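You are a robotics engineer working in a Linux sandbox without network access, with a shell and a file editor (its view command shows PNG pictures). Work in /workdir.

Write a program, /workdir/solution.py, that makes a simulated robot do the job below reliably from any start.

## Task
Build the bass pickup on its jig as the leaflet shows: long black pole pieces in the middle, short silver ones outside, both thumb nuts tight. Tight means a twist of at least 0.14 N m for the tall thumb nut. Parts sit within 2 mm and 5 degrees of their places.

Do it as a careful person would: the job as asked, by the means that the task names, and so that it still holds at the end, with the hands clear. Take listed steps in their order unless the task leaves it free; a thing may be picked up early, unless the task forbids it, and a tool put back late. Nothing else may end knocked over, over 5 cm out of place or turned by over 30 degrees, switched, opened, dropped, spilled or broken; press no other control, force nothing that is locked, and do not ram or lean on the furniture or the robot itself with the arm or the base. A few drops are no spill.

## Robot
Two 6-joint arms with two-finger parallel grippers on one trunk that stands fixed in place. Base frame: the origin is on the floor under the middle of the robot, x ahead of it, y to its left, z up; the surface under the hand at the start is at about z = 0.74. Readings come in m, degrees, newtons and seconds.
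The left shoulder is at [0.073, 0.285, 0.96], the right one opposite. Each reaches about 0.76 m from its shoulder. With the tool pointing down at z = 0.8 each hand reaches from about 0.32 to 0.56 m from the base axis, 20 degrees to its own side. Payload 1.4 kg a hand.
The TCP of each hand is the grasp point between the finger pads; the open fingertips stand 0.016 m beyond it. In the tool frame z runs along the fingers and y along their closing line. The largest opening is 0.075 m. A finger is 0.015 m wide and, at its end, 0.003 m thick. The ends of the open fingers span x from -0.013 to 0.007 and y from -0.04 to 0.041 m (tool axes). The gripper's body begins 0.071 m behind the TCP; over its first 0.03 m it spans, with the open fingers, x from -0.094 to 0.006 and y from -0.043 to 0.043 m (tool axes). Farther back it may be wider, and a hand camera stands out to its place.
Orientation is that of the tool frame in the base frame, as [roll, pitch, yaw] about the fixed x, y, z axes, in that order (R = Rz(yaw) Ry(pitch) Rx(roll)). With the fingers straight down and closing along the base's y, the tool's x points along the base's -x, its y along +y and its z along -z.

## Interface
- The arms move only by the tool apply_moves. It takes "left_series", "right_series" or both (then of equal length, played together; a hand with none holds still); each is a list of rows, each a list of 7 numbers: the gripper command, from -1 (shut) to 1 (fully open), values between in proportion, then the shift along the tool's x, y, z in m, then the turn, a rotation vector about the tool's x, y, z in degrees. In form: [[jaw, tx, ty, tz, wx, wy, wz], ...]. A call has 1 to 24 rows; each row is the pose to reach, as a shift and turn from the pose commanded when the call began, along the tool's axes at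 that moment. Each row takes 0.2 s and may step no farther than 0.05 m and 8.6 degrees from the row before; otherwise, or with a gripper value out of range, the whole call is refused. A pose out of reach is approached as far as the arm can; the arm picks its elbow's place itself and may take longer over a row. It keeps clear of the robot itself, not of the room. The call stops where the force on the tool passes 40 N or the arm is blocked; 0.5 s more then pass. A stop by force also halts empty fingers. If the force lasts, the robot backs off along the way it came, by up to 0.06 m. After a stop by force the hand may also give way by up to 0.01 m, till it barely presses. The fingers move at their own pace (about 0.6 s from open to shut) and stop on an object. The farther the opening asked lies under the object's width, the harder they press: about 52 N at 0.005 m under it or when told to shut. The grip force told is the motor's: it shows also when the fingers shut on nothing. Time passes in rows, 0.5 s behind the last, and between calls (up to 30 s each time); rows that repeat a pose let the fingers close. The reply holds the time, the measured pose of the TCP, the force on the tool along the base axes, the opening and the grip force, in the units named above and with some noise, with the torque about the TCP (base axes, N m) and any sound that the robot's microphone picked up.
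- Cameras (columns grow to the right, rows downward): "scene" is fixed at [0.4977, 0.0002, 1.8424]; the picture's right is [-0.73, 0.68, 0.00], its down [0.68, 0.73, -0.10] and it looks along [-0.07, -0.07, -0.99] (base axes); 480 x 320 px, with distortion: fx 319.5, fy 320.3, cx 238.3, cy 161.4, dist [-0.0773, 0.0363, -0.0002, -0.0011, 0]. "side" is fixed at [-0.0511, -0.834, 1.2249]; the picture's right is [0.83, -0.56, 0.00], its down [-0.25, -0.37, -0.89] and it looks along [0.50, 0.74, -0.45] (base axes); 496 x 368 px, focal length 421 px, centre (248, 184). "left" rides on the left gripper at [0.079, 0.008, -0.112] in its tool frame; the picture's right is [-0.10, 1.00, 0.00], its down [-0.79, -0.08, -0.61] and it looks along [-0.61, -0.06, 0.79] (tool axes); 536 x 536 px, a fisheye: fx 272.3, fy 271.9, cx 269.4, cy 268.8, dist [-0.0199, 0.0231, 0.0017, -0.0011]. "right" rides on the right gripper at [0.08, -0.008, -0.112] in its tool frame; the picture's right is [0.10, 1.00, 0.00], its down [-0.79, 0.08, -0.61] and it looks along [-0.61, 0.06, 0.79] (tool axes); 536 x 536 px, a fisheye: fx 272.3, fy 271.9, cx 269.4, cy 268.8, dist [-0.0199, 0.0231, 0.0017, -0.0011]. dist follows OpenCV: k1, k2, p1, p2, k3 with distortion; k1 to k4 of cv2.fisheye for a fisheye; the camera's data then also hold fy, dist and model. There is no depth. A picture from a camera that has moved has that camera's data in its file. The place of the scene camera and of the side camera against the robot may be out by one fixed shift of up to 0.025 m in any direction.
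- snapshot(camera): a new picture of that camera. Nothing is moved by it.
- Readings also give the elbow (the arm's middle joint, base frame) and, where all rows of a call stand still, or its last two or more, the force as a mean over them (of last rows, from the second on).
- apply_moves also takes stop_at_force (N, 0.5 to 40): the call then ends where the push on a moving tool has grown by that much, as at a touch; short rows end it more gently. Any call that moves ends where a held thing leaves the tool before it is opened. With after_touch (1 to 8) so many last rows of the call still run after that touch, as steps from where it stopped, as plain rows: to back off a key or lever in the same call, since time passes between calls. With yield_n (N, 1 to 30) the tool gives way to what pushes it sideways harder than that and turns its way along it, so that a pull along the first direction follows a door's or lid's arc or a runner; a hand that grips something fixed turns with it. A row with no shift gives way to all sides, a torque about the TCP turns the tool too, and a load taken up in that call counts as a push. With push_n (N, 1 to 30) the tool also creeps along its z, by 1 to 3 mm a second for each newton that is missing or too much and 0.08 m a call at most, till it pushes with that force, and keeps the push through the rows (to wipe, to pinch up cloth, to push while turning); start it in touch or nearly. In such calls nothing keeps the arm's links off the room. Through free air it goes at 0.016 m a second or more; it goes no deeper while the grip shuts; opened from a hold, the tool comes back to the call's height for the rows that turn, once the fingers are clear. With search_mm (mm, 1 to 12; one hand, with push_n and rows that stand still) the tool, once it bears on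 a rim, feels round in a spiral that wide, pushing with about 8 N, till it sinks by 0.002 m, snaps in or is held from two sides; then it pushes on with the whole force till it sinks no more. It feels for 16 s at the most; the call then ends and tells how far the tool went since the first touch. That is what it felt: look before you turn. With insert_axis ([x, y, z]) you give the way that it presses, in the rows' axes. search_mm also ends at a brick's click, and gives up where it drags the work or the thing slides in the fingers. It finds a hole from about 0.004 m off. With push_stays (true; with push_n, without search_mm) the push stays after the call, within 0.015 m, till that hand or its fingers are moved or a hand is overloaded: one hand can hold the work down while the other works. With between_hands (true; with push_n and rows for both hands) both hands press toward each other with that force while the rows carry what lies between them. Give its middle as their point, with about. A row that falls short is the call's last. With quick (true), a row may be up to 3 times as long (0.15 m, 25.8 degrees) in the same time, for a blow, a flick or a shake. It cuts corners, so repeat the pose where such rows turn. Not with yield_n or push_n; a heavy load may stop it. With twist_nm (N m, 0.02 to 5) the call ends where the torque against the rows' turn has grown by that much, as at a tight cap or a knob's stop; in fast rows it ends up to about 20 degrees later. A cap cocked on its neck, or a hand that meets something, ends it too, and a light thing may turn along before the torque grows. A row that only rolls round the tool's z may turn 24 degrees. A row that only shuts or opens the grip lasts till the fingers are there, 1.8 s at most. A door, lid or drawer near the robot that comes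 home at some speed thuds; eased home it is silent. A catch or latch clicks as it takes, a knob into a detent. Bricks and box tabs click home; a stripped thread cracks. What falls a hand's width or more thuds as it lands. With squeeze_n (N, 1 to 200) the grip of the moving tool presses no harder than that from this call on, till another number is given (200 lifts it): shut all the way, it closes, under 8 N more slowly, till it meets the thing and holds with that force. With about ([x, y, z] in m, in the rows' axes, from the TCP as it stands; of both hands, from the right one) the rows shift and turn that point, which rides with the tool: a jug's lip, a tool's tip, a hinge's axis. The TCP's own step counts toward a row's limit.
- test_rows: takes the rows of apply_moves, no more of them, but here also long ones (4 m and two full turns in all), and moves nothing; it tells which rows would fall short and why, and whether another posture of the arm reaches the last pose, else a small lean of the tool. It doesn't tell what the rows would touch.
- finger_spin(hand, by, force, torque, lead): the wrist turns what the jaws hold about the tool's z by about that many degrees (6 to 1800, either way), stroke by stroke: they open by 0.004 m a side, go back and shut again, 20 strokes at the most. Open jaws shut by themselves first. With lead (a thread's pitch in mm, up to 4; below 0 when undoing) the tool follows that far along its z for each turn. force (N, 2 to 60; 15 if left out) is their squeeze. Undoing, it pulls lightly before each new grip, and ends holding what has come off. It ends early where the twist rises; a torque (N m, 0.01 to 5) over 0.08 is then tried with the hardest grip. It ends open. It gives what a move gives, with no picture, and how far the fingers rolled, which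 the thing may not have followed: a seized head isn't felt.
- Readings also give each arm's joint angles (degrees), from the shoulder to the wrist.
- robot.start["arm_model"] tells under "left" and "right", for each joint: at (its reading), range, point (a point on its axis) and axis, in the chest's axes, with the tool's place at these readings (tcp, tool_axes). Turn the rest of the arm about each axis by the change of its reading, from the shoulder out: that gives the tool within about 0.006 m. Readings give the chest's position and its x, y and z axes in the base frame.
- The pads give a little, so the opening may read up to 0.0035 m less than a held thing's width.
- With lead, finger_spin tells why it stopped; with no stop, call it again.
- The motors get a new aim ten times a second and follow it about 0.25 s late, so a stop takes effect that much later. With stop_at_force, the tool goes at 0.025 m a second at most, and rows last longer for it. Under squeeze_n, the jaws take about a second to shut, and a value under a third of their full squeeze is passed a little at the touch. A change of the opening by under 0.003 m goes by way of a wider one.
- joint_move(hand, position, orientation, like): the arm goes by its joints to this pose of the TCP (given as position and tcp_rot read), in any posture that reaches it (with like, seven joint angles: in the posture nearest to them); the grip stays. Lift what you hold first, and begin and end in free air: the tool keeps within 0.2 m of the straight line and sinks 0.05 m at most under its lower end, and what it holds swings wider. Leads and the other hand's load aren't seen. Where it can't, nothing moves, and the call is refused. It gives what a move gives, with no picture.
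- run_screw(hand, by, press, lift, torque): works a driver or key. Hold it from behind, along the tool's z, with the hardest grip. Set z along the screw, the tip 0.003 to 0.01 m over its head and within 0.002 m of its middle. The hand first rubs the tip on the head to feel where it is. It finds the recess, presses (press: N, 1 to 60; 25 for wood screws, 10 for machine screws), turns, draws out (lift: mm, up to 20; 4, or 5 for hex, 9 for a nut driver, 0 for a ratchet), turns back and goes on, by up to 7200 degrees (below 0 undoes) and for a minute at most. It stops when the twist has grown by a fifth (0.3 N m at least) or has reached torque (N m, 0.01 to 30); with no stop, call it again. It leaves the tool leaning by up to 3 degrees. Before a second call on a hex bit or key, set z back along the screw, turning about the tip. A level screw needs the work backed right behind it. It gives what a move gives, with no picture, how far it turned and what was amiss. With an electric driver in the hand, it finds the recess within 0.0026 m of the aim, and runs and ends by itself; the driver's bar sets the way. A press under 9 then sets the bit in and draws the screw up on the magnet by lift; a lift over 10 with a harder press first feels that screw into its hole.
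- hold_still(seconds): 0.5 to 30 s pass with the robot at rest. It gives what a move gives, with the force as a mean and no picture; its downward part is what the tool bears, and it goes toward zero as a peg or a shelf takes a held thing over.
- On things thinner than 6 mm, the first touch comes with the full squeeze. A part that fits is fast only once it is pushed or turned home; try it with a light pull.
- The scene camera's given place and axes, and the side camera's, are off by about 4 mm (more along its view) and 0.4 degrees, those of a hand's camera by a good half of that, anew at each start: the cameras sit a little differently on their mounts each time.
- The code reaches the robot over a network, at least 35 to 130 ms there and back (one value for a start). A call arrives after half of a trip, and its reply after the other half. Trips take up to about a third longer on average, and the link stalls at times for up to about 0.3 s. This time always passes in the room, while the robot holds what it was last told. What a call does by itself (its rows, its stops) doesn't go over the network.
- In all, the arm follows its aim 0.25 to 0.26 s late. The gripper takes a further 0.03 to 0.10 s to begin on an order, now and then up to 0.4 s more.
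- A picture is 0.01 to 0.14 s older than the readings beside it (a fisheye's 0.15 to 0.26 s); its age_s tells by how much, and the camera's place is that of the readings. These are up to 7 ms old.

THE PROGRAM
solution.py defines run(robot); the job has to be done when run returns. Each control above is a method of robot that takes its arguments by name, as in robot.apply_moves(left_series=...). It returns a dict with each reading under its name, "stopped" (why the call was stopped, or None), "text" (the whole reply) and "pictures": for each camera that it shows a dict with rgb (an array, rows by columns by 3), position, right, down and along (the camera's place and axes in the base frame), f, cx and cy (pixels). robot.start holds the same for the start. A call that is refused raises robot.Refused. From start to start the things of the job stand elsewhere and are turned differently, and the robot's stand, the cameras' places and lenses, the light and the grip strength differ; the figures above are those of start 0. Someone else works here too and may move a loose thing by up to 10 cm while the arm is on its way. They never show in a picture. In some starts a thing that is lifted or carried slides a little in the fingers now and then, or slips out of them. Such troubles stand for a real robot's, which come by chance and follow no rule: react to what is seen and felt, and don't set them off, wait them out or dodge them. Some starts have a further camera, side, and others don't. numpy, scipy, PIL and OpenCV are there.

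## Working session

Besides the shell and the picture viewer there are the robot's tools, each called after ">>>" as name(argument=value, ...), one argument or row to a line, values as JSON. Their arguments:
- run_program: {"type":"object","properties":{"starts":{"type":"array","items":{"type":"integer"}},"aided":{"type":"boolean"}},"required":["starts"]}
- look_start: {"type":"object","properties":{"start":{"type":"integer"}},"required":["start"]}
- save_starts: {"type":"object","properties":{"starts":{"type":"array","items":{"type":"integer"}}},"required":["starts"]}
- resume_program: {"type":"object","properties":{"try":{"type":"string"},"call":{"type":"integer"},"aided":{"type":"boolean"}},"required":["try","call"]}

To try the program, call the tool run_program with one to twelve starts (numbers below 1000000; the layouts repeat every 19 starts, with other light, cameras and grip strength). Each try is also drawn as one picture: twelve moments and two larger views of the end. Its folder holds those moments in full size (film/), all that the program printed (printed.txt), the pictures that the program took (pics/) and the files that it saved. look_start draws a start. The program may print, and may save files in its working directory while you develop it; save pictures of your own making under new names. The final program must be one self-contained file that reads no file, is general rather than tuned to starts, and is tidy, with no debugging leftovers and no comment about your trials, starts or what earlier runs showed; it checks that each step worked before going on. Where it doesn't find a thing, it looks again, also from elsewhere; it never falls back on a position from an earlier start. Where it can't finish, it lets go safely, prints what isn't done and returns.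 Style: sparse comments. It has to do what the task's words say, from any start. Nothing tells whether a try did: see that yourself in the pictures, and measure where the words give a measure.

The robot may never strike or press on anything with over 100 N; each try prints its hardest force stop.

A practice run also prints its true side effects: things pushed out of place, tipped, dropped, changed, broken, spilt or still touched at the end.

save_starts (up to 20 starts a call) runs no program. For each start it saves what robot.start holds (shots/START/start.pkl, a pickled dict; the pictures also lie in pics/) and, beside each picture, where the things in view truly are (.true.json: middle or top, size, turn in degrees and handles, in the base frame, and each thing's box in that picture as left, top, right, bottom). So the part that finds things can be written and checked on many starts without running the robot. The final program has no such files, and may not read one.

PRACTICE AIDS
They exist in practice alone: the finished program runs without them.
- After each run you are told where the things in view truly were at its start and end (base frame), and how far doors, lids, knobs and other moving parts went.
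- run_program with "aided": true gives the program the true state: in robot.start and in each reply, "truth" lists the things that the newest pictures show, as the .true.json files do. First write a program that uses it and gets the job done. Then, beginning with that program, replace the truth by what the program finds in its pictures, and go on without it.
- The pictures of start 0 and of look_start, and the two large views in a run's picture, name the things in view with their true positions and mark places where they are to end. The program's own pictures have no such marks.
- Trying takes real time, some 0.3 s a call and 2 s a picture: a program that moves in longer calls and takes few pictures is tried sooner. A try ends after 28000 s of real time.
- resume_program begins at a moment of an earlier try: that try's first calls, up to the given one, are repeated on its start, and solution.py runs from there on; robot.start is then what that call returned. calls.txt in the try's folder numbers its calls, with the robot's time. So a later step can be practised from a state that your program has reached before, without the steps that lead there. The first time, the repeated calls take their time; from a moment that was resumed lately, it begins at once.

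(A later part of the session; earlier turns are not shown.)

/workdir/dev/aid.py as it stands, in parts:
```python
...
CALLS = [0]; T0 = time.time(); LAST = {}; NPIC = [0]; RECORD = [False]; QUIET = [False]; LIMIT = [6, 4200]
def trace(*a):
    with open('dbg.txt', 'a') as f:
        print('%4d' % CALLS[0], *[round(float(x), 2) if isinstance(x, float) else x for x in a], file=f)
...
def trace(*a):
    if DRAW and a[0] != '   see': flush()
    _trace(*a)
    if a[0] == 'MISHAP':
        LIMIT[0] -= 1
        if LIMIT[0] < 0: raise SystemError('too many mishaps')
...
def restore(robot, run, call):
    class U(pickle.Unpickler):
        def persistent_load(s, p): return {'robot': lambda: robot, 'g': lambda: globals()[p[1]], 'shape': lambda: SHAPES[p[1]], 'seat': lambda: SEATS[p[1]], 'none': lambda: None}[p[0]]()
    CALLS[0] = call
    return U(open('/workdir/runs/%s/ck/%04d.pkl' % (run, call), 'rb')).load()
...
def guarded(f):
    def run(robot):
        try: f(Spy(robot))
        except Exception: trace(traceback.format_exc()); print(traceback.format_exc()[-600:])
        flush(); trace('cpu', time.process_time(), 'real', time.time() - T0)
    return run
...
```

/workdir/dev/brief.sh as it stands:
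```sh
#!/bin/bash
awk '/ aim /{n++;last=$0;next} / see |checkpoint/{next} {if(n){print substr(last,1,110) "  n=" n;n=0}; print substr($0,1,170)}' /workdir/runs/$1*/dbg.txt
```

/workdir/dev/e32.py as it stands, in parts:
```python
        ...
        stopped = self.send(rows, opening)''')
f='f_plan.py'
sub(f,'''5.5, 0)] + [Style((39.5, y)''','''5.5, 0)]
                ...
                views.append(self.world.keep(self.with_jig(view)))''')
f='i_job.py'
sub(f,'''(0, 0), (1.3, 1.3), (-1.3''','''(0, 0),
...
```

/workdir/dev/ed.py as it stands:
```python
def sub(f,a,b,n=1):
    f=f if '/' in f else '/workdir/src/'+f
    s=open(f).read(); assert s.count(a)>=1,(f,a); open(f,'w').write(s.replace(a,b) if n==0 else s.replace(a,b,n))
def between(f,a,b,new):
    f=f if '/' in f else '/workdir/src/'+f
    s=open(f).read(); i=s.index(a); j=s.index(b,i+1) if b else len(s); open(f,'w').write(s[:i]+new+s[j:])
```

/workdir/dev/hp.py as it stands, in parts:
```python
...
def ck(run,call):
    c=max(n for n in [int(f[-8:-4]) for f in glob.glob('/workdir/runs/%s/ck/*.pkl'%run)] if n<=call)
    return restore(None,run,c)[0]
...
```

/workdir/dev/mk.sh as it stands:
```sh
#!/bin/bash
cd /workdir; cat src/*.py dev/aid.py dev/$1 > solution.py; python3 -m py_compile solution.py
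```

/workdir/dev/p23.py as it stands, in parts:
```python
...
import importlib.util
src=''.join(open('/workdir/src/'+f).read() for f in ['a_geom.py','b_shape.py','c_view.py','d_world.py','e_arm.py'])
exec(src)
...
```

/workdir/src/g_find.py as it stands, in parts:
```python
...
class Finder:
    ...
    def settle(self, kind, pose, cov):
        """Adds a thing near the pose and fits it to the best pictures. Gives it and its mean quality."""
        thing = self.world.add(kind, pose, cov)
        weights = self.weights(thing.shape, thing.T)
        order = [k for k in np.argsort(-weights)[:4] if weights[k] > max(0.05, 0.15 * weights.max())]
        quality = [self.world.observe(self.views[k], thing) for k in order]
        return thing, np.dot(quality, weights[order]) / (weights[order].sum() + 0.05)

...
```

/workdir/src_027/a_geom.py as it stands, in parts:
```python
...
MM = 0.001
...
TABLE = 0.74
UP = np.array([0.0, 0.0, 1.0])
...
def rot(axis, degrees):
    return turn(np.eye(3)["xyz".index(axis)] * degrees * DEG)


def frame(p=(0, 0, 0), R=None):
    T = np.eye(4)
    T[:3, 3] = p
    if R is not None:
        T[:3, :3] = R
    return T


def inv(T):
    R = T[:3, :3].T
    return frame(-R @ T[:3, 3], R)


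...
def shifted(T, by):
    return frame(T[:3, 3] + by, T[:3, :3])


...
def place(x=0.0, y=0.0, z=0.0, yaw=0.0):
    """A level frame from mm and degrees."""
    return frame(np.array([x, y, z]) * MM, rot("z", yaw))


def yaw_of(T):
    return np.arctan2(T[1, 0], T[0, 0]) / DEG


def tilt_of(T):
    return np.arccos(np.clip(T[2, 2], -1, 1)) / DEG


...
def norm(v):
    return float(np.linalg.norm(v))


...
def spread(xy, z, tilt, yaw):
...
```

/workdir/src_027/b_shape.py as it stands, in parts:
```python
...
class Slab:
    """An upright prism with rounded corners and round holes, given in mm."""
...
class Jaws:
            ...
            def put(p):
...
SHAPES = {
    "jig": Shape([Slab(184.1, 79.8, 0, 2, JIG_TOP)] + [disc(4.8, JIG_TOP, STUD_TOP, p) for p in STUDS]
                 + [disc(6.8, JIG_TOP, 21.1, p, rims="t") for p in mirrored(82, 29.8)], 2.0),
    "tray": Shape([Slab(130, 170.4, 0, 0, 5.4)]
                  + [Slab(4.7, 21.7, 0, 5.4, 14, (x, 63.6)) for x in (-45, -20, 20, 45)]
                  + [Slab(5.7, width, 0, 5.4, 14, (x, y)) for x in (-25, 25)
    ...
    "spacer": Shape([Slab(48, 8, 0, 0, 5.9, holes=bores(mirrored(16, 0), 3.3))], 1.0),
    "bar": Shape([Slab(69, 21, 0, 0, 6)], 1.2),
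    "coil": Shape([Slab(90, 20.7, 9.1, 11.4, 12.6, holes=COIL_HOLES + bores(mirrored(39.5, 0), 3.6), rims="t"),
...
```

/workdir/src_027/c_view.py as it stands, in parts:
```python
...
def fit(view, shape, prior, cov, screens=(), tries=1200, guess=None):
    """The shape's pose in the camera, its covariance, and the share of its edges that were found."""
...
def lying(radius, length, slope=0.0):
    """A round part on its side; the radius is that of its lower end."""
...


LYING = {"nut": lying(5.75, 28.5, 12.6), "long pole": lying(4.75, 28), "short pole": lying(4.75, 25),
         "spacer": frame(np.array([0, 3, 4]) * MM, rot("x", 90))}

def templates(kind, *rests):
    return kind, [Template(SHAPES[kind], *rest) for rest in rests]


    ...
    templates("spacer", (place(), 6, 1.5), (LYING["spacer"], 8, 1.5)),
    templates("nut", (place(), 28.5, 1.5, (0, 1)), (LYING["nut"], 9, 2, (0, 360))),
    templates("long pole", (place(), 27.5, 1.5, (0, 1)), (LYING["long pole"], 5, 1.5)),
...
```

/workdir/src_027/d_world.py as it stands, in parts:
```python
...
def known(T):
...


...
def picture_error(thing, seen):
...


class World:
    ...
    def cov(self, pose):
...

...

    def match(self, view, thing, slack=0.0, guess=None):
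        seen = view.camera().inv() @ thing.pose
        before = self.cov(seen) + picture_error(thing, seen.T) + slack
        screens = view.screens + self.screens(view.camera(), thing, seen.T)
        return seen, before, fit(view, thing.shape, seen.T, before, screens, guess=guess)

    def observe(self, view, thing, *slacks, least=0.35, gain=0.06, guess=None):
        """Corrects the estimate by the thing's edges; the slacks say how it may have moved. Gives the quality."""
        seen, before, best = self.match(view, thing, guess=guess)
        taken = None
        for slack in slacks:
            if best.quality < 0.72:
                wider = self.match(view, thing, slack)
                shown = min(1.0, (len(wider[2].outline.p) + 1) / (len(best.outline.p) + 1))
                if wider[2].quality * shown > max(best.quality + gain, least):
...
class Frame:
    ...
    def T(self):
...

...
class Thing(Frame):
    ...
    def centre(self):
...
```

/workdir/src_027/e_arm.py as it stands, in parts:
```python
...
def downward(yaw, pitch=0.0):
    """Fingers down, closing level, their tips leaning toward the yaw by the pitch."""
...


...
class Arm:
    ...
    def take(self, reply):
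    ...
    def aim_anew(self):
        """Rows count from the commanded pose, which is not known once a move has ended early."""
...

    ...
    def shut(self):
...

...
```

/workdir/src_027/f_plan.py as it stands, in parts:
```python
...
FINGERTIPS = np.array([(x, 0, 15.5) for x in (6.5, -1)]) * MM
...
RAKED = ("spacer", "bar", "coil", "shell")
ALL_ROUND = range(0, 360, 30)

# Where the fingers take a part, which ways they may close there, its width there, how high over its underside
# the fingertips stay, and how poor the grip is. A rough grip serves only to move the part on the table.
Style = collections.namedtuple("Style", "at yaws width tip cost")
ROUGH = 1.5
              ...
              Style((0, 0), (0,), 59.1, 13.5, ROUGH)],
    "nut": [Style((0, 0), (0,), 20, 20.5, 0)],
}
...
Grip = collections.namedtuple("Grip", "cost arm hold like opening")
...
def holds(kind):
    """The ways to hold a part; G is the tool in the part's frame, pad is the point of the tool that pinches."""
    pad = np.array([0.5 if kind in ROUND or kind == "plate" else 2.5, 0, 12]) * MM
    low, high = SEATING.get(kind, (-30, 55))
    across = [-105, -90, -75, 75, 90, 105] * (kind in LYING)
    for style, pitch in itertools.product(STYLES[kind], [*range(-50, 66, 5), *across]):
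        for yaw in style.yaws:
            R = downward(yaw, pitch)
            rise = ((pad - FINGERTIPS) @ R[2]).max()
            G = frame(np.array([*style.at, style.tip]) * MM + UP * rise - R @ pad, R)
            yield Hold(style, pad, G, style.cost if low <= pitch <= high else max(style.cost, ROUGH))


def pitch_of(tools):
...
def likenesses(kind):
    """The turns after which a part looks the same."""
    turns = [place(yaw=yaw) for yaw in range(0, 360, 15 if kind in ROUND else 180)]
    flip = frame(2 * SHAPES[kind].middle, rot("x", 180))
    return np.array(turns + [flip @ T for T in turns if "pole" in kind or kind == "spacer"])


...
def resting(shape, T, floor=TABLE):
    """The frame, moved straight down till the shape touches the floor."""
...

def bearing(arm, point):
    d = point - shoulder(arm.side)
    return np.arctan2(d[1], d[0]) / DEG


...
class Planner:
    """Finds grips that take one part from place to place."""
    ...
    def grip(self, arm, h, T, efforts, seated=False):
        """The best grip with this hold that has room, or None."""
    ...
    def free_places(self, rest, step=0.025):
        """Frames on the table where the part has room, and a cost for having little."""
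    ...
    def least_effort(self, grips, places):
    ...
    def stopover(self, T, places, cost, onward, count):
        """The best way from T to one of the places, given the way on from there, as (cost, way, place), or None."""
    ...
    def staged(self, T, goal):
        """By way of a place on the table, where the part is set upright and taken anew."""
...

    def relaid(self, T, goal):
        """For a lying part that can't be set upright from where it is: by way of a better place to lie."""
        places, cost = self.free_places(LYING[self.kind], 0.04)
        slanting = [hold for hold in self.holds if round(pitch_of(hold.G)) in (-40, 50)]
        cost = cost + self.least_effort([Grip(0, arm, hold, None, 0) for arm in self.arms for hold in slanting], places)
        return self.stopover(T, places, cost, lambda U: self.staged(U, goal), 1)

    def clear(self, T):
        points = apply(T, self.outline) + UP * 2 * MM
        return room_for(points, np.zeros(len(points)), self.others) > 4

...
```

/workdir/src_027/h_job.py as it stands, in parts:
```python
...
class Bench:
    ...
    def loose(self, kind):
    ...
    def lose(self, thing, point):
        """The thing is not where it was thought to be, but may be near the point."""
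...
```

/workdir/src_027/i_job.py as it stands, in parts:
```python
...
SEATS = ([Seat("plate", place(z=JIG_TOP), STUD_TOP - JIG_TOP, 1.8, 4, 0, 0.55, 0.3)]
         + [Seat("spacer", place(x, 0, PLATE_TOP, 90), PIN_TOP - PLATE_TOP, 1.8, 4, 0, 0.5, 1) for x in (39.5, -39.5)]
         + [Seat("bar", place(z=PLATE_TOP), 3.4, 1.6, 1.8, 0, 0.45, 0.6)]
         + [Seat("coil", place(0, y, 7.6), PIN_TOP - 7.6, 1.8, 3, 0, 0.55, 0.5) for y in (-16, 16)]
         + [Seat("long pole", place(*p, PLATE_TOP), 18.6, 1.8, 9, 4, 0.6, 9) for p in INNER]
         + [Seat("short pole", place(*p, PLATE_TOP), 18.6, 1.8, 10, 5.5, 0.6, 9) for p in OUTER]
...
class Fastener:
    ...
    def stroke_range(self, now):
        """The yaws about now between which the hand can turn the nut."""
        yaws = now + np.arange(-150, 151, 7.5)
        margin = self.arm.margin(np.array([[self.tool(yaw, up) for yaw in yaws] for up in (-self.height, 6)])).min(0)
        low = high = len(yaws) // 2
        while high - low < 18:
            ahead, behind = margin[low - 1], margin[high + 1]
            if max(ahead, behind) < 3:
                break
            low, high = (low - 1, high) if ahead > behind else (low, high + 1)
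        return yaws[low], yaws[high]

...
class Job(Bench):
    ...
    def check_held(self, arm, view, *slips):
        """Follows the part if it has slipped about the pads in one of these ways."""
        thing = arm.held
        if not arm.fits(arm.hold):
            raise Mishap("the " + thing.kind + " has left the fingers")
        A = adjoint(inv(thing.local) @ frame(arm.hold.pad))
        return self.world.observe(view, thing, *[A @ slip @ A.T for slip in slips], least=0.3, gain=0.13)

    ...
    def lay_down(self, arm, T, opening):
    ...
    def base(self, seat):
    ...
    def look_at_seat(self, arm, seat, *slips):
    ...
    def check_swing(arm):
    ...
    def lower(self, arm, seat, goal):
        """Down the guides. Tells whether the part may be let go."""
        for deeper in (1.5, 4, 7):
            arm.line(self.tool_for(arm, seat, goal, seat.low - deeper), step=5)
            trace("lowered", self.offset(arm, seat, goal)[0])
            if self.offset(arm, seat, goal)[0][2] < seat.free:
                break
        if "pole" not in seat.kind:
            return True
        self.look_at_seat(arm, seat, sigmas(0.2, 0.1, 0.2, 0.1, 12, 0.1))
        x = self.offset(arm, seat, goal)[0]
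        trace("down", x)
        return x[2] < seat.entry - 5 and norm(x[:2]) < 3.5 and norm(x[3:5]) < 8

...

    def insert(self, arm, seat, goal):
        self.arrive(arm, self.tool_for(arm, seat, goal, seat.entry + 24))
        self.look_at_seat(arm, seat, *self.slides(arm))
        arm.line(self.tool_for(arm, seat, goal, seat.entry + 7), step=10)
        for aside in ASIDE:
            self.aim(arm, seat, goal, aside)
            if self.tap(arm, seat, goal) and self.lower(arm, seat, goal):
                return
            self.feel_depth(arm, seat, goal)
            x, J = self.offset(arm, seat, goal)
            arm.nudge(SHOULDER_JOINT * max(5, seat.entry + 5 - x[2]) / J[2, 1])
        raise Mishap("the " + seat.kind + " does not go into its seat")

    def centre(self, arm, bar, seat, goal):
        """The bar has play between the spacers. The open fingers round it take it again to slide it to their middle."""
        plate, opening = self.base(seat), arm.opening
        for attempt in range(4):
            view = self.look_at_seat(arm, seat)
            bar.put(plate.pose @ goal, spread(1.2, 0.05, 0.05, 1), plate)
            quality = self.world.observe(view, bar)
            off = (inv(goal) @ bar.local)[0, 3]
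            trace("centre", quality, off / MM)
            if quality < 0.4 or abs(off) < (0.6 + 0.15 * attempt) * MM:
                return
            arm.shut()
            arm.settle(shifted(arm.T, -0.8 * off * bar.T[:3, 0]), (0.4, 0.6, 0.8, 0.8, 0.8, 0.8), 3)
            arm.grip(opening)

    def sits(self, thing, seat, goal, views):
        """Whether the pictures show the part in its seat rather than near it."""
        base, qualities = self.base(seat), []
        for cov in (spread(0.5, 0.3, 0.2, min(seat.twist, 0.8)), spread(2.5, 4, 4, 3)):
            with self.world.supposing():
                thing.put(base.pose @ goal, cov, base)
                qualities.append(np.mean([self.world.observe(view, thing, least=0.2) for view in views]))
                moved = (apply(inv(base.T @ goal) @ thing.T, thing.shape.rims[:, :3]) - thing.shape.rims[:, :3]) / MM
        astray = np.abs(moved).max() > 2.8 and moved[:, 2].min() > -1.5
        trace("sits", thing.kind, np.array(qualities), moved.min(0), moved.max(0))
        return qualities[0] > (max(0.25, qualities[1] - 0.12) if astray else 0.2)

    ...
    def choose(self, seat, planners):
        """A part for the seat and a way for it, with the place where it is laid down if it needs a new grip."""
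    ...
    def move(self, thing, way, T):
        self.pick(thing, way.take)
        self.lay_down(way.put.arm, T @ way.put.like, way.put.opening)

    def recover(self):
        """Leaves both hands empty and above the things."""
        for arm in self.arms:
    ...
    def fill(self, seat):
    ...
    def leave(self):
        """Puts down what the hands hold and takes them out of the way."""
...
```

```bash
cd /workdir/dev; cat x6.py; python3 - <<'E'
from ed import *
sub('b_shape.py','Slab(69, 21, 0, 0, 6)','Slab(69, 20.8, 0, 0, 6)')
sub('c_view.py','''def templates(kind, *rests):''','''def flipped(kind):
    return frame(2 * SHAPES[kind].middle, rot("x", 180))


def templates(kind, *rests):''')
sub('c_view.py','''    templates("nut", (place(), 28.5, 1.5, (0, 1)), (LYING["nut"], 9, 2, (0, 360))),''','''    templates("nut", (place(), 28.5, 1.5, (0, 1)), (flipped("nut"), 9.5, 1.5, (0, 1)), (LYING["nut"], 9, 2, (0, 360))),''')
sub('f_plan.py','''# the fingertips stay, and how poor the grip is. A rough grip serves only to move the part on the table.
Style = collections.namedtuple("Style", "at yaws width tip cost")''','''# the fingertips stay, and how poor the grip is. A rough grip serves only to move the part on the table.
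Style = collections.namedtuple("Style", "at yaws width tip cost upside_down", defaults=[False])''')
sub('f_plan.py','''    "nut": [Style((0, 0), (0,), 20, 20.5, 0)],''','''    "nut": [Style((0, 0), (0,), 20, 20.5, 0), Style((0, 0), (0,), 11.5, 13, ROUGH, True)],''')
sub('f_plan.py','''        for yaw in style.yaws:
            R = downward(yaw, pitch)
            rise = ((pad - FINGERTIPS) @ R[2]).max()
            G = frame(np.array([*style.at, style.tip]) * MM + UP * rise - R @ pad, R)
''','''        for yaw in style.yaws * (not style.upside_down or pitch not in across):
            R = downward(yaw, pitch)
            rise = ((pad - FINGERTIPS) @ R[2]).max()
            G = frame(np.array([*style.at, style.tip]) * MM + UP * rise - R @ pad, R)
            G = flipped(kind) @ G if style.upside_down else G
''')
sub('f_plan.py','''ALL_ROUND = range(0, 360, 30)''','''ALL_ROUND = tuple(range(0, 360, 30))''')
sub('f_plan.py','''    flip = frame(2 * SHAPES[kind].middle, rot("x", 180))
    return np.array(turns + [flip @ T for T in turns if "pole" in kind or kind == "spacer"])''','''    return np.array(turns + [flipped(kind) @ T for T in turns if "pole" in kind or kind == "spacer"])''')
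between('f_plan.py','    def relaid(self, T, goal):','    def clear(self, T):','''    def relaid(self, T, goal):
        """For a part that can't be set upright from where it is: by way of a better place to lie."""
        places, cost = self.free_places(LYING[self.kind], 0.04)
        slanting = [h for h in self.holds if round(pitch_of(h.G)) in (-40, 50) and not h.style.upside_down]
        cost = cost + self.least_effort([Grip(0, arm, hold, None, 0) for arm in self.arms for hold in slanting], places)
        lean = inv(LYING[self.kind]) @ TOPPLING if self.kind == "nut" and tilt_of(T) > 135 else np.eye(4)
        return self.stopover(T, places @ lean, cost, lambda U: self.staged(U @ inv(lean), goal), 1)

''')
sub('f_plan.py','''def bearing(arm, point):''','''# A nut that stood on its head is let go like this, and falls on its side.
TOPPLING = resting(SHAPES["nut"], lying(5.75, 28.5, -18), 0)


def bearing(arm, point):''')
sub('i_job.py','''        self.lay_down(way.put.arm, T @ way.put.like, way.put.opening)
''','''        self.lay_down(way.put.arm, T @ way.put.like, way.put.opening)
        if way.put.hold.style.upside_down:
            self.lose(thing, thing.centre)
''')
sub('i_job.py','for deeper in (1.5, 4, 7):','for deeper in (1.5, 4):')
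sub('i_job.py','''            if max(ahead, behind) < 3:''','''            if max(ahead, behind) < (3 if high - low < 12 else 12):''')
sub('i_job.py','''least=0.3, gain=0.13)''','''least=0.3, gain=0.13, most=20)''')
sub('i_job.py','''    def insert(self, arm, seat, goal):
''','''    def insert(self, arm, seat, goal):
        self.check_swing(arm)
''')
sub('d_world.py','''    def match(self, view, thing, slack=0.0, guess=None):
        seen = view.camera().inv() @ thing.pose
        before = self.cov(seen) + picture_error(thing, seen.T) + slack
        screens = view.screens + self.screens(view.camera(), thing, seen.T)
        return seen, before, fit(view, thing.shape, seen.T, before, screens, guess=guess)

    def observe(self, view, thing, *slacks, least=0.35, gain=0.06, guess=None):
        """Corrects the estimate by the thing's edges; the slacks say how it may have moved. Gives the quality."""
        seen, before, best = self.match(view, thing, guess=guess)
        taken = None
        for slack in slacks:
            if best.quality < 0.72:
                wider = self.match(view, thing, slack)
''','''    def match(self, view, thing, slack, most, guess=None):
        seen = view.camera().inv() @ thing.pose
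        before = self.cov(seen) + picture_error(thing, seen.T) + slack
        screens = view.screens + self.screens(view.camera(), thing, seen.T)
        found = fit(view, thing.shape, seen.T, before, screens, guess=guess)
        return seen, before, found if norm((found.pose - seen.T)[:3, 3]) < most * MM else found._replace(quality=0.0)

    def observe(self, view, thing, *slacks, least=0.35, gain=0.06, most=np.inf, guess=None):
        """Corrects the estimate by the thing's edges, by so many mm at most. Gives the quality of the match.

        The slacks say how the thing may have moved."""
        seen, before, best = self.match(view, thing, 0.0, most, guess)
        taken = None
        for slack in slacks:
            if best.quality < 0.72:
                wider = self.match(view, thing, slack, most)
''')
between('i_job.py','    def centre(self, arm, bar, seat, goal):','    def sits(self','''    def centre(self, arm, bar, seat, goal):
        """The bar has play between the spacers. The open fingers round it take it again to slide it to their middle."""
        plate, opening = self.base(seat), arm.opening
        for attempt in range(7):
            view = self.look_at_seat(arm, seat)
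            bar.put(plate.pose @ goal, spread(1.2, 0.05, 0.05, 1), plate)
            quality = self.world.observe(view, bar)
            off = (inv(goal) @ bar.local)[0, 3]
            trace("centre", quality, off / MM)
            if quality < 0.4 or abs(off) < (0.7 + 0.05 * attempt) * MM:
                return
            arm.shut()
            middle = shifted(arm.T, -min(1.2 + 0.3 * attempt, 2) * off * bar.T[:3, 0])
            arm.settle(middle, (0.5, 0.6, 0.8, 0.8, 0.8, 0.8), 3)
            arm.grip(opening)

''')
E
grep -n "middle" ../src/b_shape.py | head -5; grep -n "def tilt_of" -A3 ../src/a_geom.py; ./mk.sh x4.py; python3 rv.py 027_start130 815,817 410,-343,10; grep -n snapshot ../runs/027_start130/calls.txt | awk -F'[: ]' '$2>=800 && $2<=860{printf "%s ",$2}'; echo;  grep -n snapshot ../runs/027_start124/calls.txt | awk -F'[: ]' '$2>=836 && $2<=1090{printf "%s ",$2}'
```

```text
def measure(job, arm, tag):
    w = job.world; bar = w.all('bar')[0]; plate = w.all('plate')[0]
    v = job.look_at_seat(arm, SEATS[3]); tr = [t['centre'] for t in LAST['truth'] or [] if 'bar' in t['name']]
    goal = SEATS[3].T @ place(yaw=180 * (abs(yaw_of(inv(plate.T) @ bar.T)) > 90))
    own = untwist(inv(plate.T @ goal) @ bar.T) / UNITS
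    with w.supposing():
        bar.put(plate.pose @ goal, spread(1.5, .05, .05, 1), plate); q = w.observe(v, bar)
        trace('MEASURE', tag, own, 'fit', q, (untwist(inv(plate.T @ goal) @ bar.T) / UNITS)[:2], 'truth', tr, 'force', arm.reply[arm.name + '_force'])
_lower = Job.lower
def lower(job, arm, seat, goal):
    measure(job, arm, 'tapped'); r = _lower(job, arm, seat, goal); measure(job, arm, 'lowered'); return r
def release(job, arm, opening):
    thing = arm.held
    arm.grip(opening)
    thing.put(thing.pose, spread(0.5, 0.5, 0.5, 0.5)); arm.held = None
    measure(job, arm, 'opened')
    arm.rise()
    measure(job, arm, 'risen')
    return thing
Job.lower, Job.release = lower, release
def main(robot):
    job, i = restore(robot, '024_start110', 125)
    job.fill(SEATS[3])
run = guarded(main)
82:    """A part made of slabs: origin under its middle, x along it, z up."""
87:        self.middle = np.array([0, 0, self.high[2] / 2])
88:        self.radius = norm(self.high - self.middle)
135:    middle, radius = np.zeros(3), 1.0
84:def tilt_of(T):
85-    return np.arccos(np.clip(T[2, 2], -1, 1)) / DEG
86-
87-
[jig(451,19,-1.3,90,0.1), leaflet(749,67,130.9,-89,70.0), tray(570,235,-0.3,93,0.0), rack(461,-181,0.7,106,0.1), nut(390,-380,-0.0,0,0.1)]
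0.19332575798034668
803 805 807 809 811 813 815 817 820 822 825 830 833 835 838 840 843 846 854 856 860 
839 841 843 845 847 849 851 853 855 857 861 863 865 867 873 875 877 879 881 883 885 887 891 893 895 897 899 901 908 910 912 914 918 920 922 926 929 932 937 942 944 946 949 951 958 960 964 966 970 972 975 978 982 986 988 990 993 995 1002 1004 1008 1010 1012 1014 1021 1023 1025 1027 1032 1034 1037 1044 1047 1055 1057 1061 1063 1065 1067 1072 1075 1082 1084 1089 
```

```bash
cd /workdir/dev; grep -n snapshot ../runs/027_start130/calls.txt | awk -F'[: ]' '$2>=1176 && $2<=1580{printf "%s ",$2}' | cut -c1-60; echo; for a in "027_start130 803,805 390,-380,10" "027_start130 811,813 470,-340,10" "027_start130 815,817 400,-343,10" "027_start130 854,856 420,-340,10" "027_start130 1208,1210 520,0,10" "027_start130 1545,1547 370,150,10" "027_start124 855,857 470,-340,10" "027_start124 873,875 480,-380,10" "027_start124 958,960 310,-100,10" "027_start124 1021,1023 310,-110,10" "027_start124 640,642 490,-250,10"; do echo "== $a"; python3 rv.py $a nut 2>&1 | grep -E "nut \[|found|Error" | cut -c1-100; done
```

```text
1179 1190 1194 1197 1199 1202 1206 1208 1210 1212 1215 1217 

== 027_start130 803,805 390,-380,10
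   rate nut [ 414. -349.    0.] 0 0.41
   rate nut [ 416. -340.    0.] 0 0.42
   rate nut [ 413. -358.    0.] 0 0.41
   rate nut [ 416. -346.   28.] 180 0.62
  found nut(416,-345,28.5,0,179.9) 0.6171605329854649 -0.036184832 0.39424157
== 027_start130 811,813 470,-340,10
   rate nut [ 419. -347.    0.] 0 0.41
   rate nut [ 493. -239.    0.] 0 0.21
   rate nut [ 421. -338.    0.] 0 0.42
   rate nut [ 449. -245.    0.] 0 0.3
   rate nut [ 416. -344.   28.] 180 0.52
   rate nut [ 418. -353.   28.] 180 0.52
   rate nut [ 452. -245.   28.] 180 0.26
   rate nut [ 408. -336.    6.] 77 0.2
   rate nut [ 492. -244.   13.] 0 0.24
   rate nut [ 481. -244.   13.] 0 0.23
   rate nut [ 495. -237.   41.] 180 0.24
   rate nut [ 450. -241.   41.] 180 0.23
   rate nut [ 486. -217.   18.] 77 0.2
  found nut(416,-345,28.5,-0,179.8) 0.5199711830365942 -0.5370445 0.61672
== 027_start130 815,817 400,-343,10
   rate nut [ 402. -344.    0.] 0 0.45
   rate nut [ 411. -346.    0.] 0 0.33
   rate nut [ 447. -239.    0.] 0 0.24
   rate nut [ 415. -346.   28.] 180 0.6
   rate nut [ 436. -244.   13.] 0 0.29
   rate nut [ 427. -241.   13.] 0 0.29
   rate nut [ 450. -237.   41.] 180 0.22
   rate nut [ 434. -225.   18.] 77 0.26
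  found nut(416,-346,28.5,0,180.0) 0.6014768029807307 -0.77524066 0.98909616
== 027_start130 854,856 420,-340,10
   rate nut [ 417. -349.    0.] 0 0.39
   rate nut [ 419. -340.    0.] 0 0.38
   rate nut [ 447. -253.    0.] 0 0.22
   rate nut [ 417. -347.   28.] 180 0.53
   rate nut [ 450. -245.   28.] 180 0.25
   rate nut [ 419. -356.   28.] 180 0.52
   rate nut [ 419. -338.   28.] 180 0.52
   rate nut [ 421. -367.    6.] 77 0.23
   rate nut [ 427. -330.    6.] 77 0.23
   rate nut [ 464. -241.   18.] 77 0.22
  found nut(418,-347,28.4,0,179.8) 0.5266883838004376 0.30097654 0.155496
== 027_start130 1208,1210 520,0,10
   rate nut [538.  14.   0.] 0 0.36
   rate nut [541.  -4.  28.] 180 0.7
   rate nut [459.  88.  19.] 0 0.28
   rate nut [449.  82.  47.] 180 0.26
   rate nut [457.  78.  24.] 77 0.28
   rate nut [ 456. -112.   13.] 0 0.22
   rate nut [ 463. -122.   41.] 180 0.21
   rate nut [ 469. -141.   18.] 77 0.26
   rate nut [ 435. -145.   18.] 77 0.2
   rate nut [460.  89.  72.] 180 0.23
   rate nut [468.  86.  49.] 77 0.27
  found nut(542,-4,28.4,-0,179.9) 0.6964545697537388 -0.8926168 1.108137
== 027_start130 1545,1547 370,150,10
   rate nut [366. 130.   0.] 0 0.35
   rate nut [492. 186.   0.] 0 0.27
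   rate nut [366. 132.  28.] 180 0.47
   rate nut [519. 172.   6.] 77 0.23
   rate nut [484. 195.   6.] 77 0.25
   rate nut [498. 235.   6.] 77 0.2
   rate nut [470.  84.  47.] 180 0.23
   rate nut [416.  81.  24.] 77 0.26
   rate nut [475.  82.  24.] 77 0.28
   rate nut [489. 184.   5.] 0 0.23
   rate nut [498. 192.   5.] 0 0.2
   rate nut [498. 169.   5.] 0 0.25
   rate nut [500. 187.  34.] 180 0.25
   rate nut [498. 211.  34.] 180 0.23
   rate nut [506. 172.  34.] 180 0.27
   rate nut [516. 171.  11.] 77 0.26
   rate nut [481. 192.  11.] 77 0.22
   rate nut [520. 199.  11.] 77 0.2
   rate nut [448.  88.  43.] 0 0.21
   rate nut [437.  82.  72.] 180 0.2
   rate nut [446.  86.  49.] 77 0.22
  found nut(365,132,28.6,0,179.9) 0.47194330311738464 0.0755879 0.25247148
== 027_start124 855,857 470,-340,10
   rate nut [ 466. -380.    0.] 0 0.38
   rate nut [ 470. -382.   28.] 180 0.59
   rate nut [ 431. -235.   28.] 180 0.25
   rate nut [ 389. -248.   28.] 180 0.21
   rate nut [ 407. -259.    6.] 77 0.28
   rate nut [ 469. -363.    6.] 77 0.31
   rate nut [ 398. -256.   13.] 0 0.26
   rate nut [ 392. -240.   41.] 180 0.2
   rate nut [ 411. -258.   18.] 77 0.3
  found nut(469,-382,28.5,0,179.9) 0.5904176973808635 -0.27957755 0.7622201
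== 027_start124 873,875 480,-380,10
   rate nut [ 465. -379.    0.] 0 0.53
   rate nut [ 465. -380.   28.] 180 0.67
   rate nut [ 407. -255.   13.] 0 0.29
   rate nut [ 434. -253.   13.] 0 0.31
   rate nut [ 398. -253.   13.] 0 0.21
   rate nut [ 431. -247.   41.] 180 0.25
   rate nut [ 394. -256.   41.] 180 0.23
   rate nut [ 398. -244.   41.] 180 0.24
   rate nut [ 432. -240.   18.] 77 0.21
  found nut(466,-381,28.5,-0,179.9) 0.6726818171821539 -0.1600878 0.56784815
== 027_start124 958,960 310,-100,10
   rate nut [ 303. -116.    0.] 0 0.4
   rate nut [ 382. -226.    0.] 0 0.23
   rate nut [ 306. -118.   28.] 180 0.52
   rate nut [ 408. -146.   28.] 180 0.28
   rate nut [ 304. -109.   28.] 180 0.53
   rate nut [ 390. -152.    6.] 77 0.23
   rate nut [ 321. -118.    6.] 77 0.25
   rate nut [ 395. -131.   13.] 0 0.21
   rate nut [ 385. -230.   41.] 180 0.2
   rate nut [ 401. -145.   41.] 180 0.24
   rate nut [ 379. -149.   18.] 77 0.21
  found nut(305,-117,28.7,0,179.9) 0.5276742569320161 -0.24657403 0.60573137
== 027_start124 1021,1023 310,-110,10
   rate nut [ 309. -117.    0.] 0 0.41
   rate nut [ 379. -227.    0.] 0 0.24
   rate nut [ 310. -117.   28.] 180 0.51
   rate nut [ 408. -141.   28.] 180 0.35
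   rate nut [ 441. -182.   28.] 180 0.21
   rate nut [ 319. -127.    6.] 77 0.21
   rate nut [ 390. -152.    6.] 77 0.28
   rate nut [ 398. -200.   13.] 0 0.22
   rate nut [ 392. -137.   13.] 0 0.21
   rate nut [ 385. -231.   41.] 180 0.22
   rate nut [ 392. -155.   18.] 77 0.22
   rate nut [ 423. -215.   18.] 77 0.21
   rate nut [ 403. -210.   18.] 77 0.23
  found nut(311,-117,28.7,-0,180.0) 0.508290480723128 -0.24294557 0.6134876
== 027_start124 640,642 490,-250,10
   rate nut [ 432. -323.    0.] 0 0.6
   rate nut [ 493. -247.    0.] 0 0.33
   rate nut [ 433. -343.    0.] 0 0.31
   rate nut [ 432. -320.   28.] 180 0.31
   rate nut [ 493. -241.   28.] 180 0.28
   rate nut [ 394. -235.   28.] 180 0.29
   rate nut [ 430. -239.   28.] 180 0.42
   rate nut [ 435. -301.   28.] 180 0.3
   rate nut [ 488. -217.    6.] 77 0.66
   rate nut [ 431. -255.   12.] 0 0.29
   rate nut [ 431. -248.   41.] 180 0.26
   rate nut [ 431. -219.   41.] 180 0.23
   rate nut [ 432. -227.   18.] 77 0.23
   rate nut [ 400. -223.   18.] 77 0.21
   rate nut [ 418. -251.   18.] 77 0.27
   rate nut [ 422. -215.   18.] 77 0.21
  found nut(489,-218,5.6,-81,77.4) 0.664624925359938 -0.5797489 0.9586936
   rate nut [ 432. -323.    0.] 0 0.59
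  found nut(432,-323,0.1,-0,0.0) 0.58955767425507 0.3560386 0.287345
```

```bash
cd /workdir/dev; cat > p25.py <<'E'
from rv import *
job=ck('027_start130',785);w=job.world;nut=job.loose('nut')[0];seat=SEATS[-1]
for x,y in ((416,-346),(542,-4),(365,132),(310,-117),(640,-480),(660,100),(250,-300),(230,0),(680,-250),(500,500)):
    nut.put(known(frame((x*MM,y*MM,TABLE))@flipped('nut')),spread(1,.1,.1,1))
    t=time.time();cost,thing,way,via=job.choose(seat,[(nut,Planner(w,job.arms,nut))])
    print(x,y,round(cost,1),way and (way.take,way.put),via is not None and (via[:3,3].round(3),round(tilt_of(via)),round(yaw_of(via))),round(time.time()-t,1))
nut.put(known(frame((.39,-.38,TABLE))),spread(1,.1,.1,1));t=time.time();print(job.choose(seat,[(nut,Planner(w,job.arms,nut))])[2],time.time()-t)
nut.put(known(frame((.488,-.22,TABLE),rot('z',-81))@LYING['nut']),spread(1,.1,.1,1));t=time.time();print(job.choose(seat,[(nut,Planner(w,job.arms,nut))])[2],time.time()-t)
E
python3 p25.py; cat fake.py | head -70
```

```text
416 -346 12.8 (<right w12@0 p30 y120 o26 c1.0>, <right w12@0 p30 y180 o26 c1.1>) (array([ 0.42 , -0.356,  0.758]), 108, 90) 5.4
542 -4 12.8 (<right w12@0 p-40 y-30 o26 c1.0>, <right w12@0 p-40 y0 o26 c1.1>) (array([ 0.347, -0.022,  0.758]), 108, -60) 8.9
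365 132 13.2 (<right w12@0 p-55 y-60 o26 c2.0>, <right w12@0 p-55 y0 o26 c0.5>) (array([0.347, 0.098, 0.758]), 108, -60) 9.5
310 -117 13.2 (<left w12@0 p-55 y75 o26 c2.0>, <left w12@0 p-55 y0 o26 c0.5>) (array([ 0.347, -0.078,  0.758]), 108, 60) 8.1
640 -480 12.9 (<right w12@0 p-45 y15 o26 c1.4>, <right w12@0 p-45 y0 o26 c0.8>) (array([ 0.427, -0.438,  0.758]), 108, 60) 7.1
660 100 13.3 (<left w12@0 p-50 y15 o26 c2.0>, <left w12@0 p-50 y0 o26 c0.6>) (array([0.427, 0.202, 0.758]), 108, 60) 10.3
250 -300 13.5 (<left w12@0 p-55 y90 o26 c2.4>, <left w12@0 p-55 y0 o26 c0.5>) (array([ 0.347, -0.078,  0.758]), 108, 60) 9.2
230 0 12.8 (<left w12@0 p35 y-15 o26 c1.3>, <left w12@0 p35 y180 o26 c0.8>) (array([0.26 , 0.004, 0.758]), 108, 90) 7.9
680 -250 13.0 (<right w12@0 p-50 y0 o26 c1.7>, <right w12@0 p-50 y0 o26 c0.6>) (array([ 0.46 , -0.316,  0.758]), 108, 90) 6.1
500 500 12.8 (<left w12@0 p-40 y-75 o26 c1.0>, <left w12@0 p-40 y0 o26 c1.1>) (array([0.373, 0.482, 0.758]), 108, 120) 7.2
Way(cost=np.float64(1.616627755263909), take=<right w20@0 p30 y-105 o34 c0.5>, put=<right w20@0 p30 y0 o34 c1.1>) 0.10299825668334961
None 6.865129232406616
# offline smoke test with a perfect robot that sees nothing
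import pickle,os,sys,numpy as np
s=int(sys.argv[1]);os.makedirs(f'/tmp/fake_start{s}',exist_ok=True);os.chdir(f'/tmp/fake_start{s}');os.system('rm -rf dbg.txt ck ov')
G={'__name__':'sol'};exec(open('/workdir/solution.py').read(),G);globals().update({k:v for k,v in G.items() if not k.startswith('__')})
class R:
    class Refused(Exception):pass
    def __init__(s,n):
        s.start=pickle.load(open(f'/workdir/shots/{n%19}/start.pkl','rb'));s.T={h:read_pose(s.start,h) for h in SIDE};s.w={h:.075 for h in SIDE};s.t=0;s.winds=0;s.pics=0;s.calls=0;s.q={h:inverse(SIDE[h],s.T[h]) for h in SIDE};s.c=dict(s.q)
    def apply_moves(s,**k):
        stopped=None;s.calls+=1
        for h in SIDE:
            rows=k.get(h+'_series')
            if not rows:continue
            assert len(rows)<=24;prev=np.eye(4)
            for r in rows:
                T=twist(np.r_[r[1:4],np.array(r[4:])*DEG]);d=untwist(inv(prev)@T);prev=T
                s.follow(h,s.T[h]@T,2)
                assert k.get('quick') or norm(d[:3])<=.05 and norm(d[3:])<=8.6*DEG,(d,rows)
            s.follow(h,s.T[h]@T,6);s.T[h]=s.T[h]@T;w=.0375*(1+rows[-1][0]);s.w[h]=max(w,s.hold[h]);s.t+=.2*len(rows)+.6
            if 'twist_nm' in k:
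                s.winds+=1
                if s.winds>18: stopped='twist';s.T[h]=forward(SIDE[h],s.q[h])[0];s.c[h]=s.q[h]
        r={'stopped':stopped,'text':'time_s: 1','time_s':s.t}
        for h in SIDE:
            M=forward(SIDE[h],s.q[h])[0];r[h+'_position']=M[:3,3];r[h+'_tcp_rot']=Rotation.from_matrix(M[:3,:3]).as_euler('xyz',degrees=True);r[h+'_gripper_width']=s.w[h]
            r[h+'_joint angles']=np.insert(s.q[h],2,0);r[h+'_force']=[0,0,0];r[h+'_moment']=[0,0,.35*(s.winds>18)]
        return r
    def follow(s,h,T,n):
        g=inverse(SIDE[h],T)
        for _ in range(n): s.c[h]=s.c[h]+(g-s.c[h])*.6;s.q[h]=np.clip(s.q[h],s.c[h]-FRICTION*.85,s.c[h]+FRICTION*.85)
    def joint_move(s,hand,position,orientation,like):
        s.T[hand]=frame(position,Rotation.from_euler("xyz",orientation,degrees=True).as_matrix());return s.apply_moves()
    def snapshot(s,camera):
        p=dict(s.start['pictures'][camera]);s.pics+=1
        if camera in SIDE:p['rgb']=p['rgb']*0+100
        return {'pictures':{camera:p},'truth':[]}
def survey(job):
    for kind,T in pickle.load(open('/workdir/dev/lay/%d.pkl'%(s%19),'rb')): job.world.add(kind,known(T),spread(.1,.1,.1,.1))
    job.jig=job.world.all('jig')[0]
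    for arm in job.arms[::-1]: job.park(arm)
    for arm in job.arms:
        for yaw, distance in ((25, 0.36), (60, 0.33), (0, 0.33)): job.view_from(arm, (0.47, -0.05 * arm.side), yaw * arm.side, 0, distance)
        for spot, yaw, pitch, distance in TOUR:
            job.view_from(arm, np.array(spot) * [1, -arm.side] if spot else job.jig.centre, -yaw * arm.side, pitch, distance)
Job.survey=survey;World.observe=lambda *a,**k:0.7
_pick=Job.pick
def pick(job,thing,grip): r.hold[grip.arm.name]=grip.hold.style.width*MM;r.winds=0;_pick(job,thing,grip)
Job.pick=pick;_ph=Job.press_home;Job.press_home=lambda *a:0*_ph(*a)
r=R(s);r.hold={h:0 for h in SIDE};G['run'](r);print(s,'time',round(r.t),'calls',r.calls,'pics',r.pics)
```

```bash
cd /workdir/dev; cat > p25.py <<'E'
from rv import *
job=ck('027_start130',785);w=job.world;nut=job.loose('nut')[0];seat=SEATS[-1]
for x,y,yaw in ((416,-346,0),(416,-346,90),(416,-346,180),(416,-346,-90),(542,-4,30),(347,-22,-60),(347,98,-30),(640,-480,100),(250,-300,0)):
    nut.put(known(frame((x*MM,y*MM,TABLE),rot('z',yaw))@LYING['nut']),spread(1,.1,.1,1))
    t=time.time();cost,thing,way,via=job.choose(seat,[(nut,Planner(w,job.arms,nut))])
    print(x,y,yaw,round(cost,1),way and (way.take,way.put),via is not None and (via[:3,3].round(3),round(tilt_of(via)),round(yaw_of(via))),round(time.time()-t,1))
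E
python3 p25.py; cat > x8.py <<'E'
def main(robot):
    job, i = restore(robot, RUN, CK)
    CALLS[0] = AT
    for arm in job.arms:
        arm.take(robot.start); arm.held = None
    for arm in job.arms: arm.aim_anew()
    for nut in job.loose('nut'): job.lose(nut, np.array(POINT))
    job.fill(SEATS[-1]); job.leave()
RUN, CK, AT, POINT = '027_start130', 785, 800, (0.39, -0.38, 0.8)
LIMIT[:] = 10, 3000
run = guarded(main)
E
./mk.sh x8.py
```

```text
416 -346 0 7.6 (<right w20@0 p60 y0 o34 c0.9>, <right w20@0 p60 y105 o34 c2.5>) (array([ 0.26, -0.1 ,  0.74]), 0, 0) 1.7
416 -346 90 6.7 (<right w20@0 p-35 y180 o34 c1.1>, <right w20@0 p-35 y90 o34 c1.3>) (array([ 0.26, -0.1 ,  0.74]), 0, 0) 2.5
416 -346 180 6.7 (<right w20@0 p-35 y180 o34 c1.1>, <right w20@0 p-35 y90 o34 c1.3>) (array([ 0.26, -0.1 ,  0.74]), 0, 0) 1.6
416 -346 -90 6.7 (<right w20@0 p45 y0 o34 c1.1>, <right w20@0 p45 y105 o34 c1.3>) (array([ 0.26, -0.1 ,  0.74]), 0, 0) 2.6
542 -4 30 12.3 (<right w20@0 p75 y0 o34 c1.2>, <right w20@0 p75 y0 o34 c0.4>) (array([ 0.347, -0.022,  0.746]), 77, 120) 15.9
347 -22 -60 6.7 (<right w20@0 p-35 y180 o34 c1.1>, <right w20@0 p-35 y-60 o34 c1.3>) (array([0.335, 0.   , 0.74 ]), 0, 0) 4.5
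347 98 -30 8.4 (<right w20@0 p-45 y-165 o34 c1.6>, <right w20@0 p-45 y165 o34 c2.6>) (array([0.36 , 0.075, 0.74 ]), 0, 0) 12.0
640 -480 100 7.8 (<right w20@0 p-30 y165 o34 c2.6>, <right w20@0 p-30 y150 o34 c1.0>) (array([ 0.36 , -0.025,  0.74 ]), 0, 0) 3.1
250 -300 0 6.7 (<right w20@0 p45 y0 o34 c1.1>, <right w20@0 p45 y105 o34 c1.3>) (array([ 0.26 , -0.075,  0.74 ]), 0, 0) 2.7
```

>>> resume_program(
  try="027_start130",
  call=800,
)

```text
start 130: the program ran to its end; ended at 1644 s after 214 calls; force stops 0; side effects: none; picture: runs/028_start130/film.png
truly, at the start (base frame, m): pickup base plate middle [0.636, 0.289, 0.763], turned -85.0 degrees; ferrite bar middle [0.336, -0.03, 0.743], turned -165.0 degrees; maple spacer middle [0.504, 0.265, 0.757], turned 3.0 degrees; pickup coil middle [0.298, 0.152, 0.746], turned -39.0 degrees; maple spacer middle [0.507, 0.2, 0.757], turned 3.0 degrees; pickup coil middle [0.615, 0.369, 0.746], turned -19.0 degrees; short pole piece middle [0.439, -0.139, 0.757], turned -75.0 degrees; long pole piece middle [0.446, -0.168, 0.759], turned -75.0 degrees; long pole piece middle [0.461, -0.226, 0.759], turned -75.0 degrees; short pole piece middle [0.454, -0.197, 0.757], turned -75.0 degrees; short pole piece middle [0.479, -0.159, 0.757], turned -75.0 degrees; long pole piece middle [0.472, -0.13, 0.759], turned -75.0 degrees; long pole piece middle [0.487, -0.188, 0.759], turned -75.0 degrees; short pole piece middle [0.494, -0.217, 0.757], turned -75.0 degrees; pickup shell middle [0.591, 0.025, 0.751], turned 145.0 degrees; tall thumb nut middle [0.389, -0.38, 0.754], turned 34.0 degrees
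truly, at the end (base frame, m): pickup base plate middle [0.449, 0.02, 0.769], turned 90.0 degrees; ferrite bar middle [0.449, 0.019, 0.765], turned 90.0 degrees; maple spacer middle [0.449, 0.059, 0.765], turned 90.0 degrees; pickup coil middle [0.465, 0.02, 0.774], turned 90.0 degrees; maple spacer middle [0.449, -0.02, 0.765], turned 90.0 degrees; pickup coil middle [0.434, 0.02, 0.774], turned -90.0 degrees; short pole piece middle [0.465, -0.009, 0.774], turned -102.0 degrees; long pole piece middle [0.433, 0.029, 0.776], turned -133.0 degrees; long pole piece middle [0.433, 0.01, 0.776], turned -133.0 degrees; short pole piece middle [0.434, -0.009, 0.774], turned 60.0 degrees; short pole piece middle [0.465, 0.048, 0.774], turned 45.0 degrees; long pole piece middle [0.465, 0.01, 0.776], turned -80.0 degrees; long pole piece middle [0.465, 0.029, 0.776], turned -101.0 degrees; short pole piece middle [0.434, 0.048, 0.774], turned -102.0 degrees; pickup shell middle [0.45, 0.02, 0.773], turned 90.0 degrees; tall thumb nut middle [0.45, 0.08, 0.78], turned -175.0 degrees
```

```bash
cd /workdir/dev; ./brief.sh 028_start130 | grep -v -E "wind|round|turned|nut 0\." | cut -c1-190; awk '/ way nut/{printf " [%s %s] ",$4,$6} / turned /{printf "%s",($5=="True")?(($6=="True")?"T":"."):"x"}' ../runs/028_start130/dbg.txt; grep " see " ../runs/028_start130/dbg.txt | head -32 | cut -c1-100
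```

```text
 803 search_at [ 0.39 -0.38  0.8 ] nut
 807   found nut(381,-431,28.5,0,179.8) 0.56 0.11295202 0.1927547
 807 way nut(381,-431,28.5,0,179.8) <right w12@0 p-40 y45 o26 c1.0> <right w12@0 p-40 y0 o26 c1.1> (array([ 0.37, -0.42]), np.float64(-120.00000000000001))
 817 grasp [-0.59  1.64 -0.71 -0.25  0.25  0.51]
 818 width 10.6
 829 search_at [ 0.38 -0.42  0.75] nut
 833   found nut(372,-431,5.7,64,77.6) 0.59 -0.2515598 0.7762165
 833 way nut(372,-431,5.7,64,77.6) <right w20@0 p-75 y180 o34 c0.0> <right w20@0 p-75 y180 o34 c0.0> (array([ 0.37, -0.42]), np.float64(59.99999999999999))
 846 grasp [ 1.67  1.23  0.8   0.2  -0.   -0.38]
 847 width 18.4
 858 way nut(372,-423,5.6,-120,77.4) <right w20@0 p45 y180 o34 c1.1> <right w20@0 p45 y105 o34 c1.3> (array([ 0.26, -0.1 ]), np.float64(0.0))
 868 grasp [-0.47  0.76  0.22 -0.09  0.58 -0.45]
 869 width 18.2
 881 way nut(258,-101,-0.0,105,0.0) <left w20@0 p15 y165 o34 c0.1> <left w20@0 p15 y-75 o34 c0.1> False
 892 grasp [ 0.41 -0.47 -0.07 -0.28 -0.17  0.03]
 893 width 18.3
 902 aim [ 1.56 -1.2   3.76 -0.1  -1.52  7.24] [-0.77  0.07  0.31 -0.2   1.31 -0.81]  n=2
 904 tap [ 0.78 -0.09 -3.37  0.3  -1.01  7.29] True
 905 lowered [ 0.75 -0.04  5.47  0.26 -0.43  0.09]
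 905 strokes -187.5 -52.5
 994   ! apply_moves stopped in row 4 (left hand): the torque grew by the amount asked; the commanded pose is now the measured one ['stopped in row 4 (left hand): the tor
1014 cpu 43.2 real 2790.2
 [<right p-40]  [<right p-75]  [<right p45]  [<left p15] ................TT 812    see 810 r nut:0.65(1.5,0.1)
 815    see 812 r nut:0.58(1.7,0.3)
 817    see 815 r nut:0.47(1.9,0.3)
 817    see 817 r nut:0.52(2.9,0.3)
 823    see 820 r nut:0.58(0.1,0.4)
 828    see 823 r nut:0.66(0.2,0.3)
 829    see 828 r nut:0.37(12.3,3.1)
 838    see 836 r nut:0.61(0.9,0.1)
 841    see 838 r nut:0.54(0.4,0.1)
 843    see 841 r nut:0.52(1.7,0.2)
 846    see 843 r nut:0.51(1.2,0.2)
 846    see 846 r nut:0.51(1.2,0.2)
 852    see 849 r nut:0.70(1.4,0.1)
 857    see 852 r nut:0.70(1.2,0.1)
 858    see 857 r nut:0.59(1.5,0.0)
 864    see 862 r nut:0.62(2.2,0.3)
 866    see 864 r nut:0.54(1.4,0.2)
 868    see 866 r nut:0.52(2.4,0.1)
 868    see 868 r nut:0.52(0.8,0.1)
 874    see 871 r nut:0.68(0.4,0.7)
 880    see 874 r jig:0.73(1.3,0.1) nut:0.61(0.2,0.1)
 881    see 880 r nut:0.67(3.4,0.0)
 887    see 885 l nut:0.49(3.8,0.0)
 890    see 887 l nut:0.52(2.2,0.1)
 892    see 890 l nut:0.52(1.9,0.1)
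 892    see 892 l nut:0.52(2.3,0.1)
 898    see 895 l nut:0.61(2.9,0.7)
 900    see 898 l jig:0.75(1.2,0.1) shell:0.63(0.5,0.1) nut:0.60(0.3,0.2)
 900    see 900 l jig:0.77(0.6,0.1) shell:0.63(0.2,0.1) nut:0.65(0.1,0.2)
 902    see 902 l jig:0.78(0.4,0.0) shell:0.62(0.2,0.1) nut:0.62(0.1,0.0)
 904    see 904 l jig:0.77(0.8,0.1) shell:0.62(0.2,0.0) nut:0.62(0.5,0.2)
 909    see 909 l jig:0.82(0.9,0.1) shell:0.63(0.3,0.0) nut:0.61(0.6,0.1)
```

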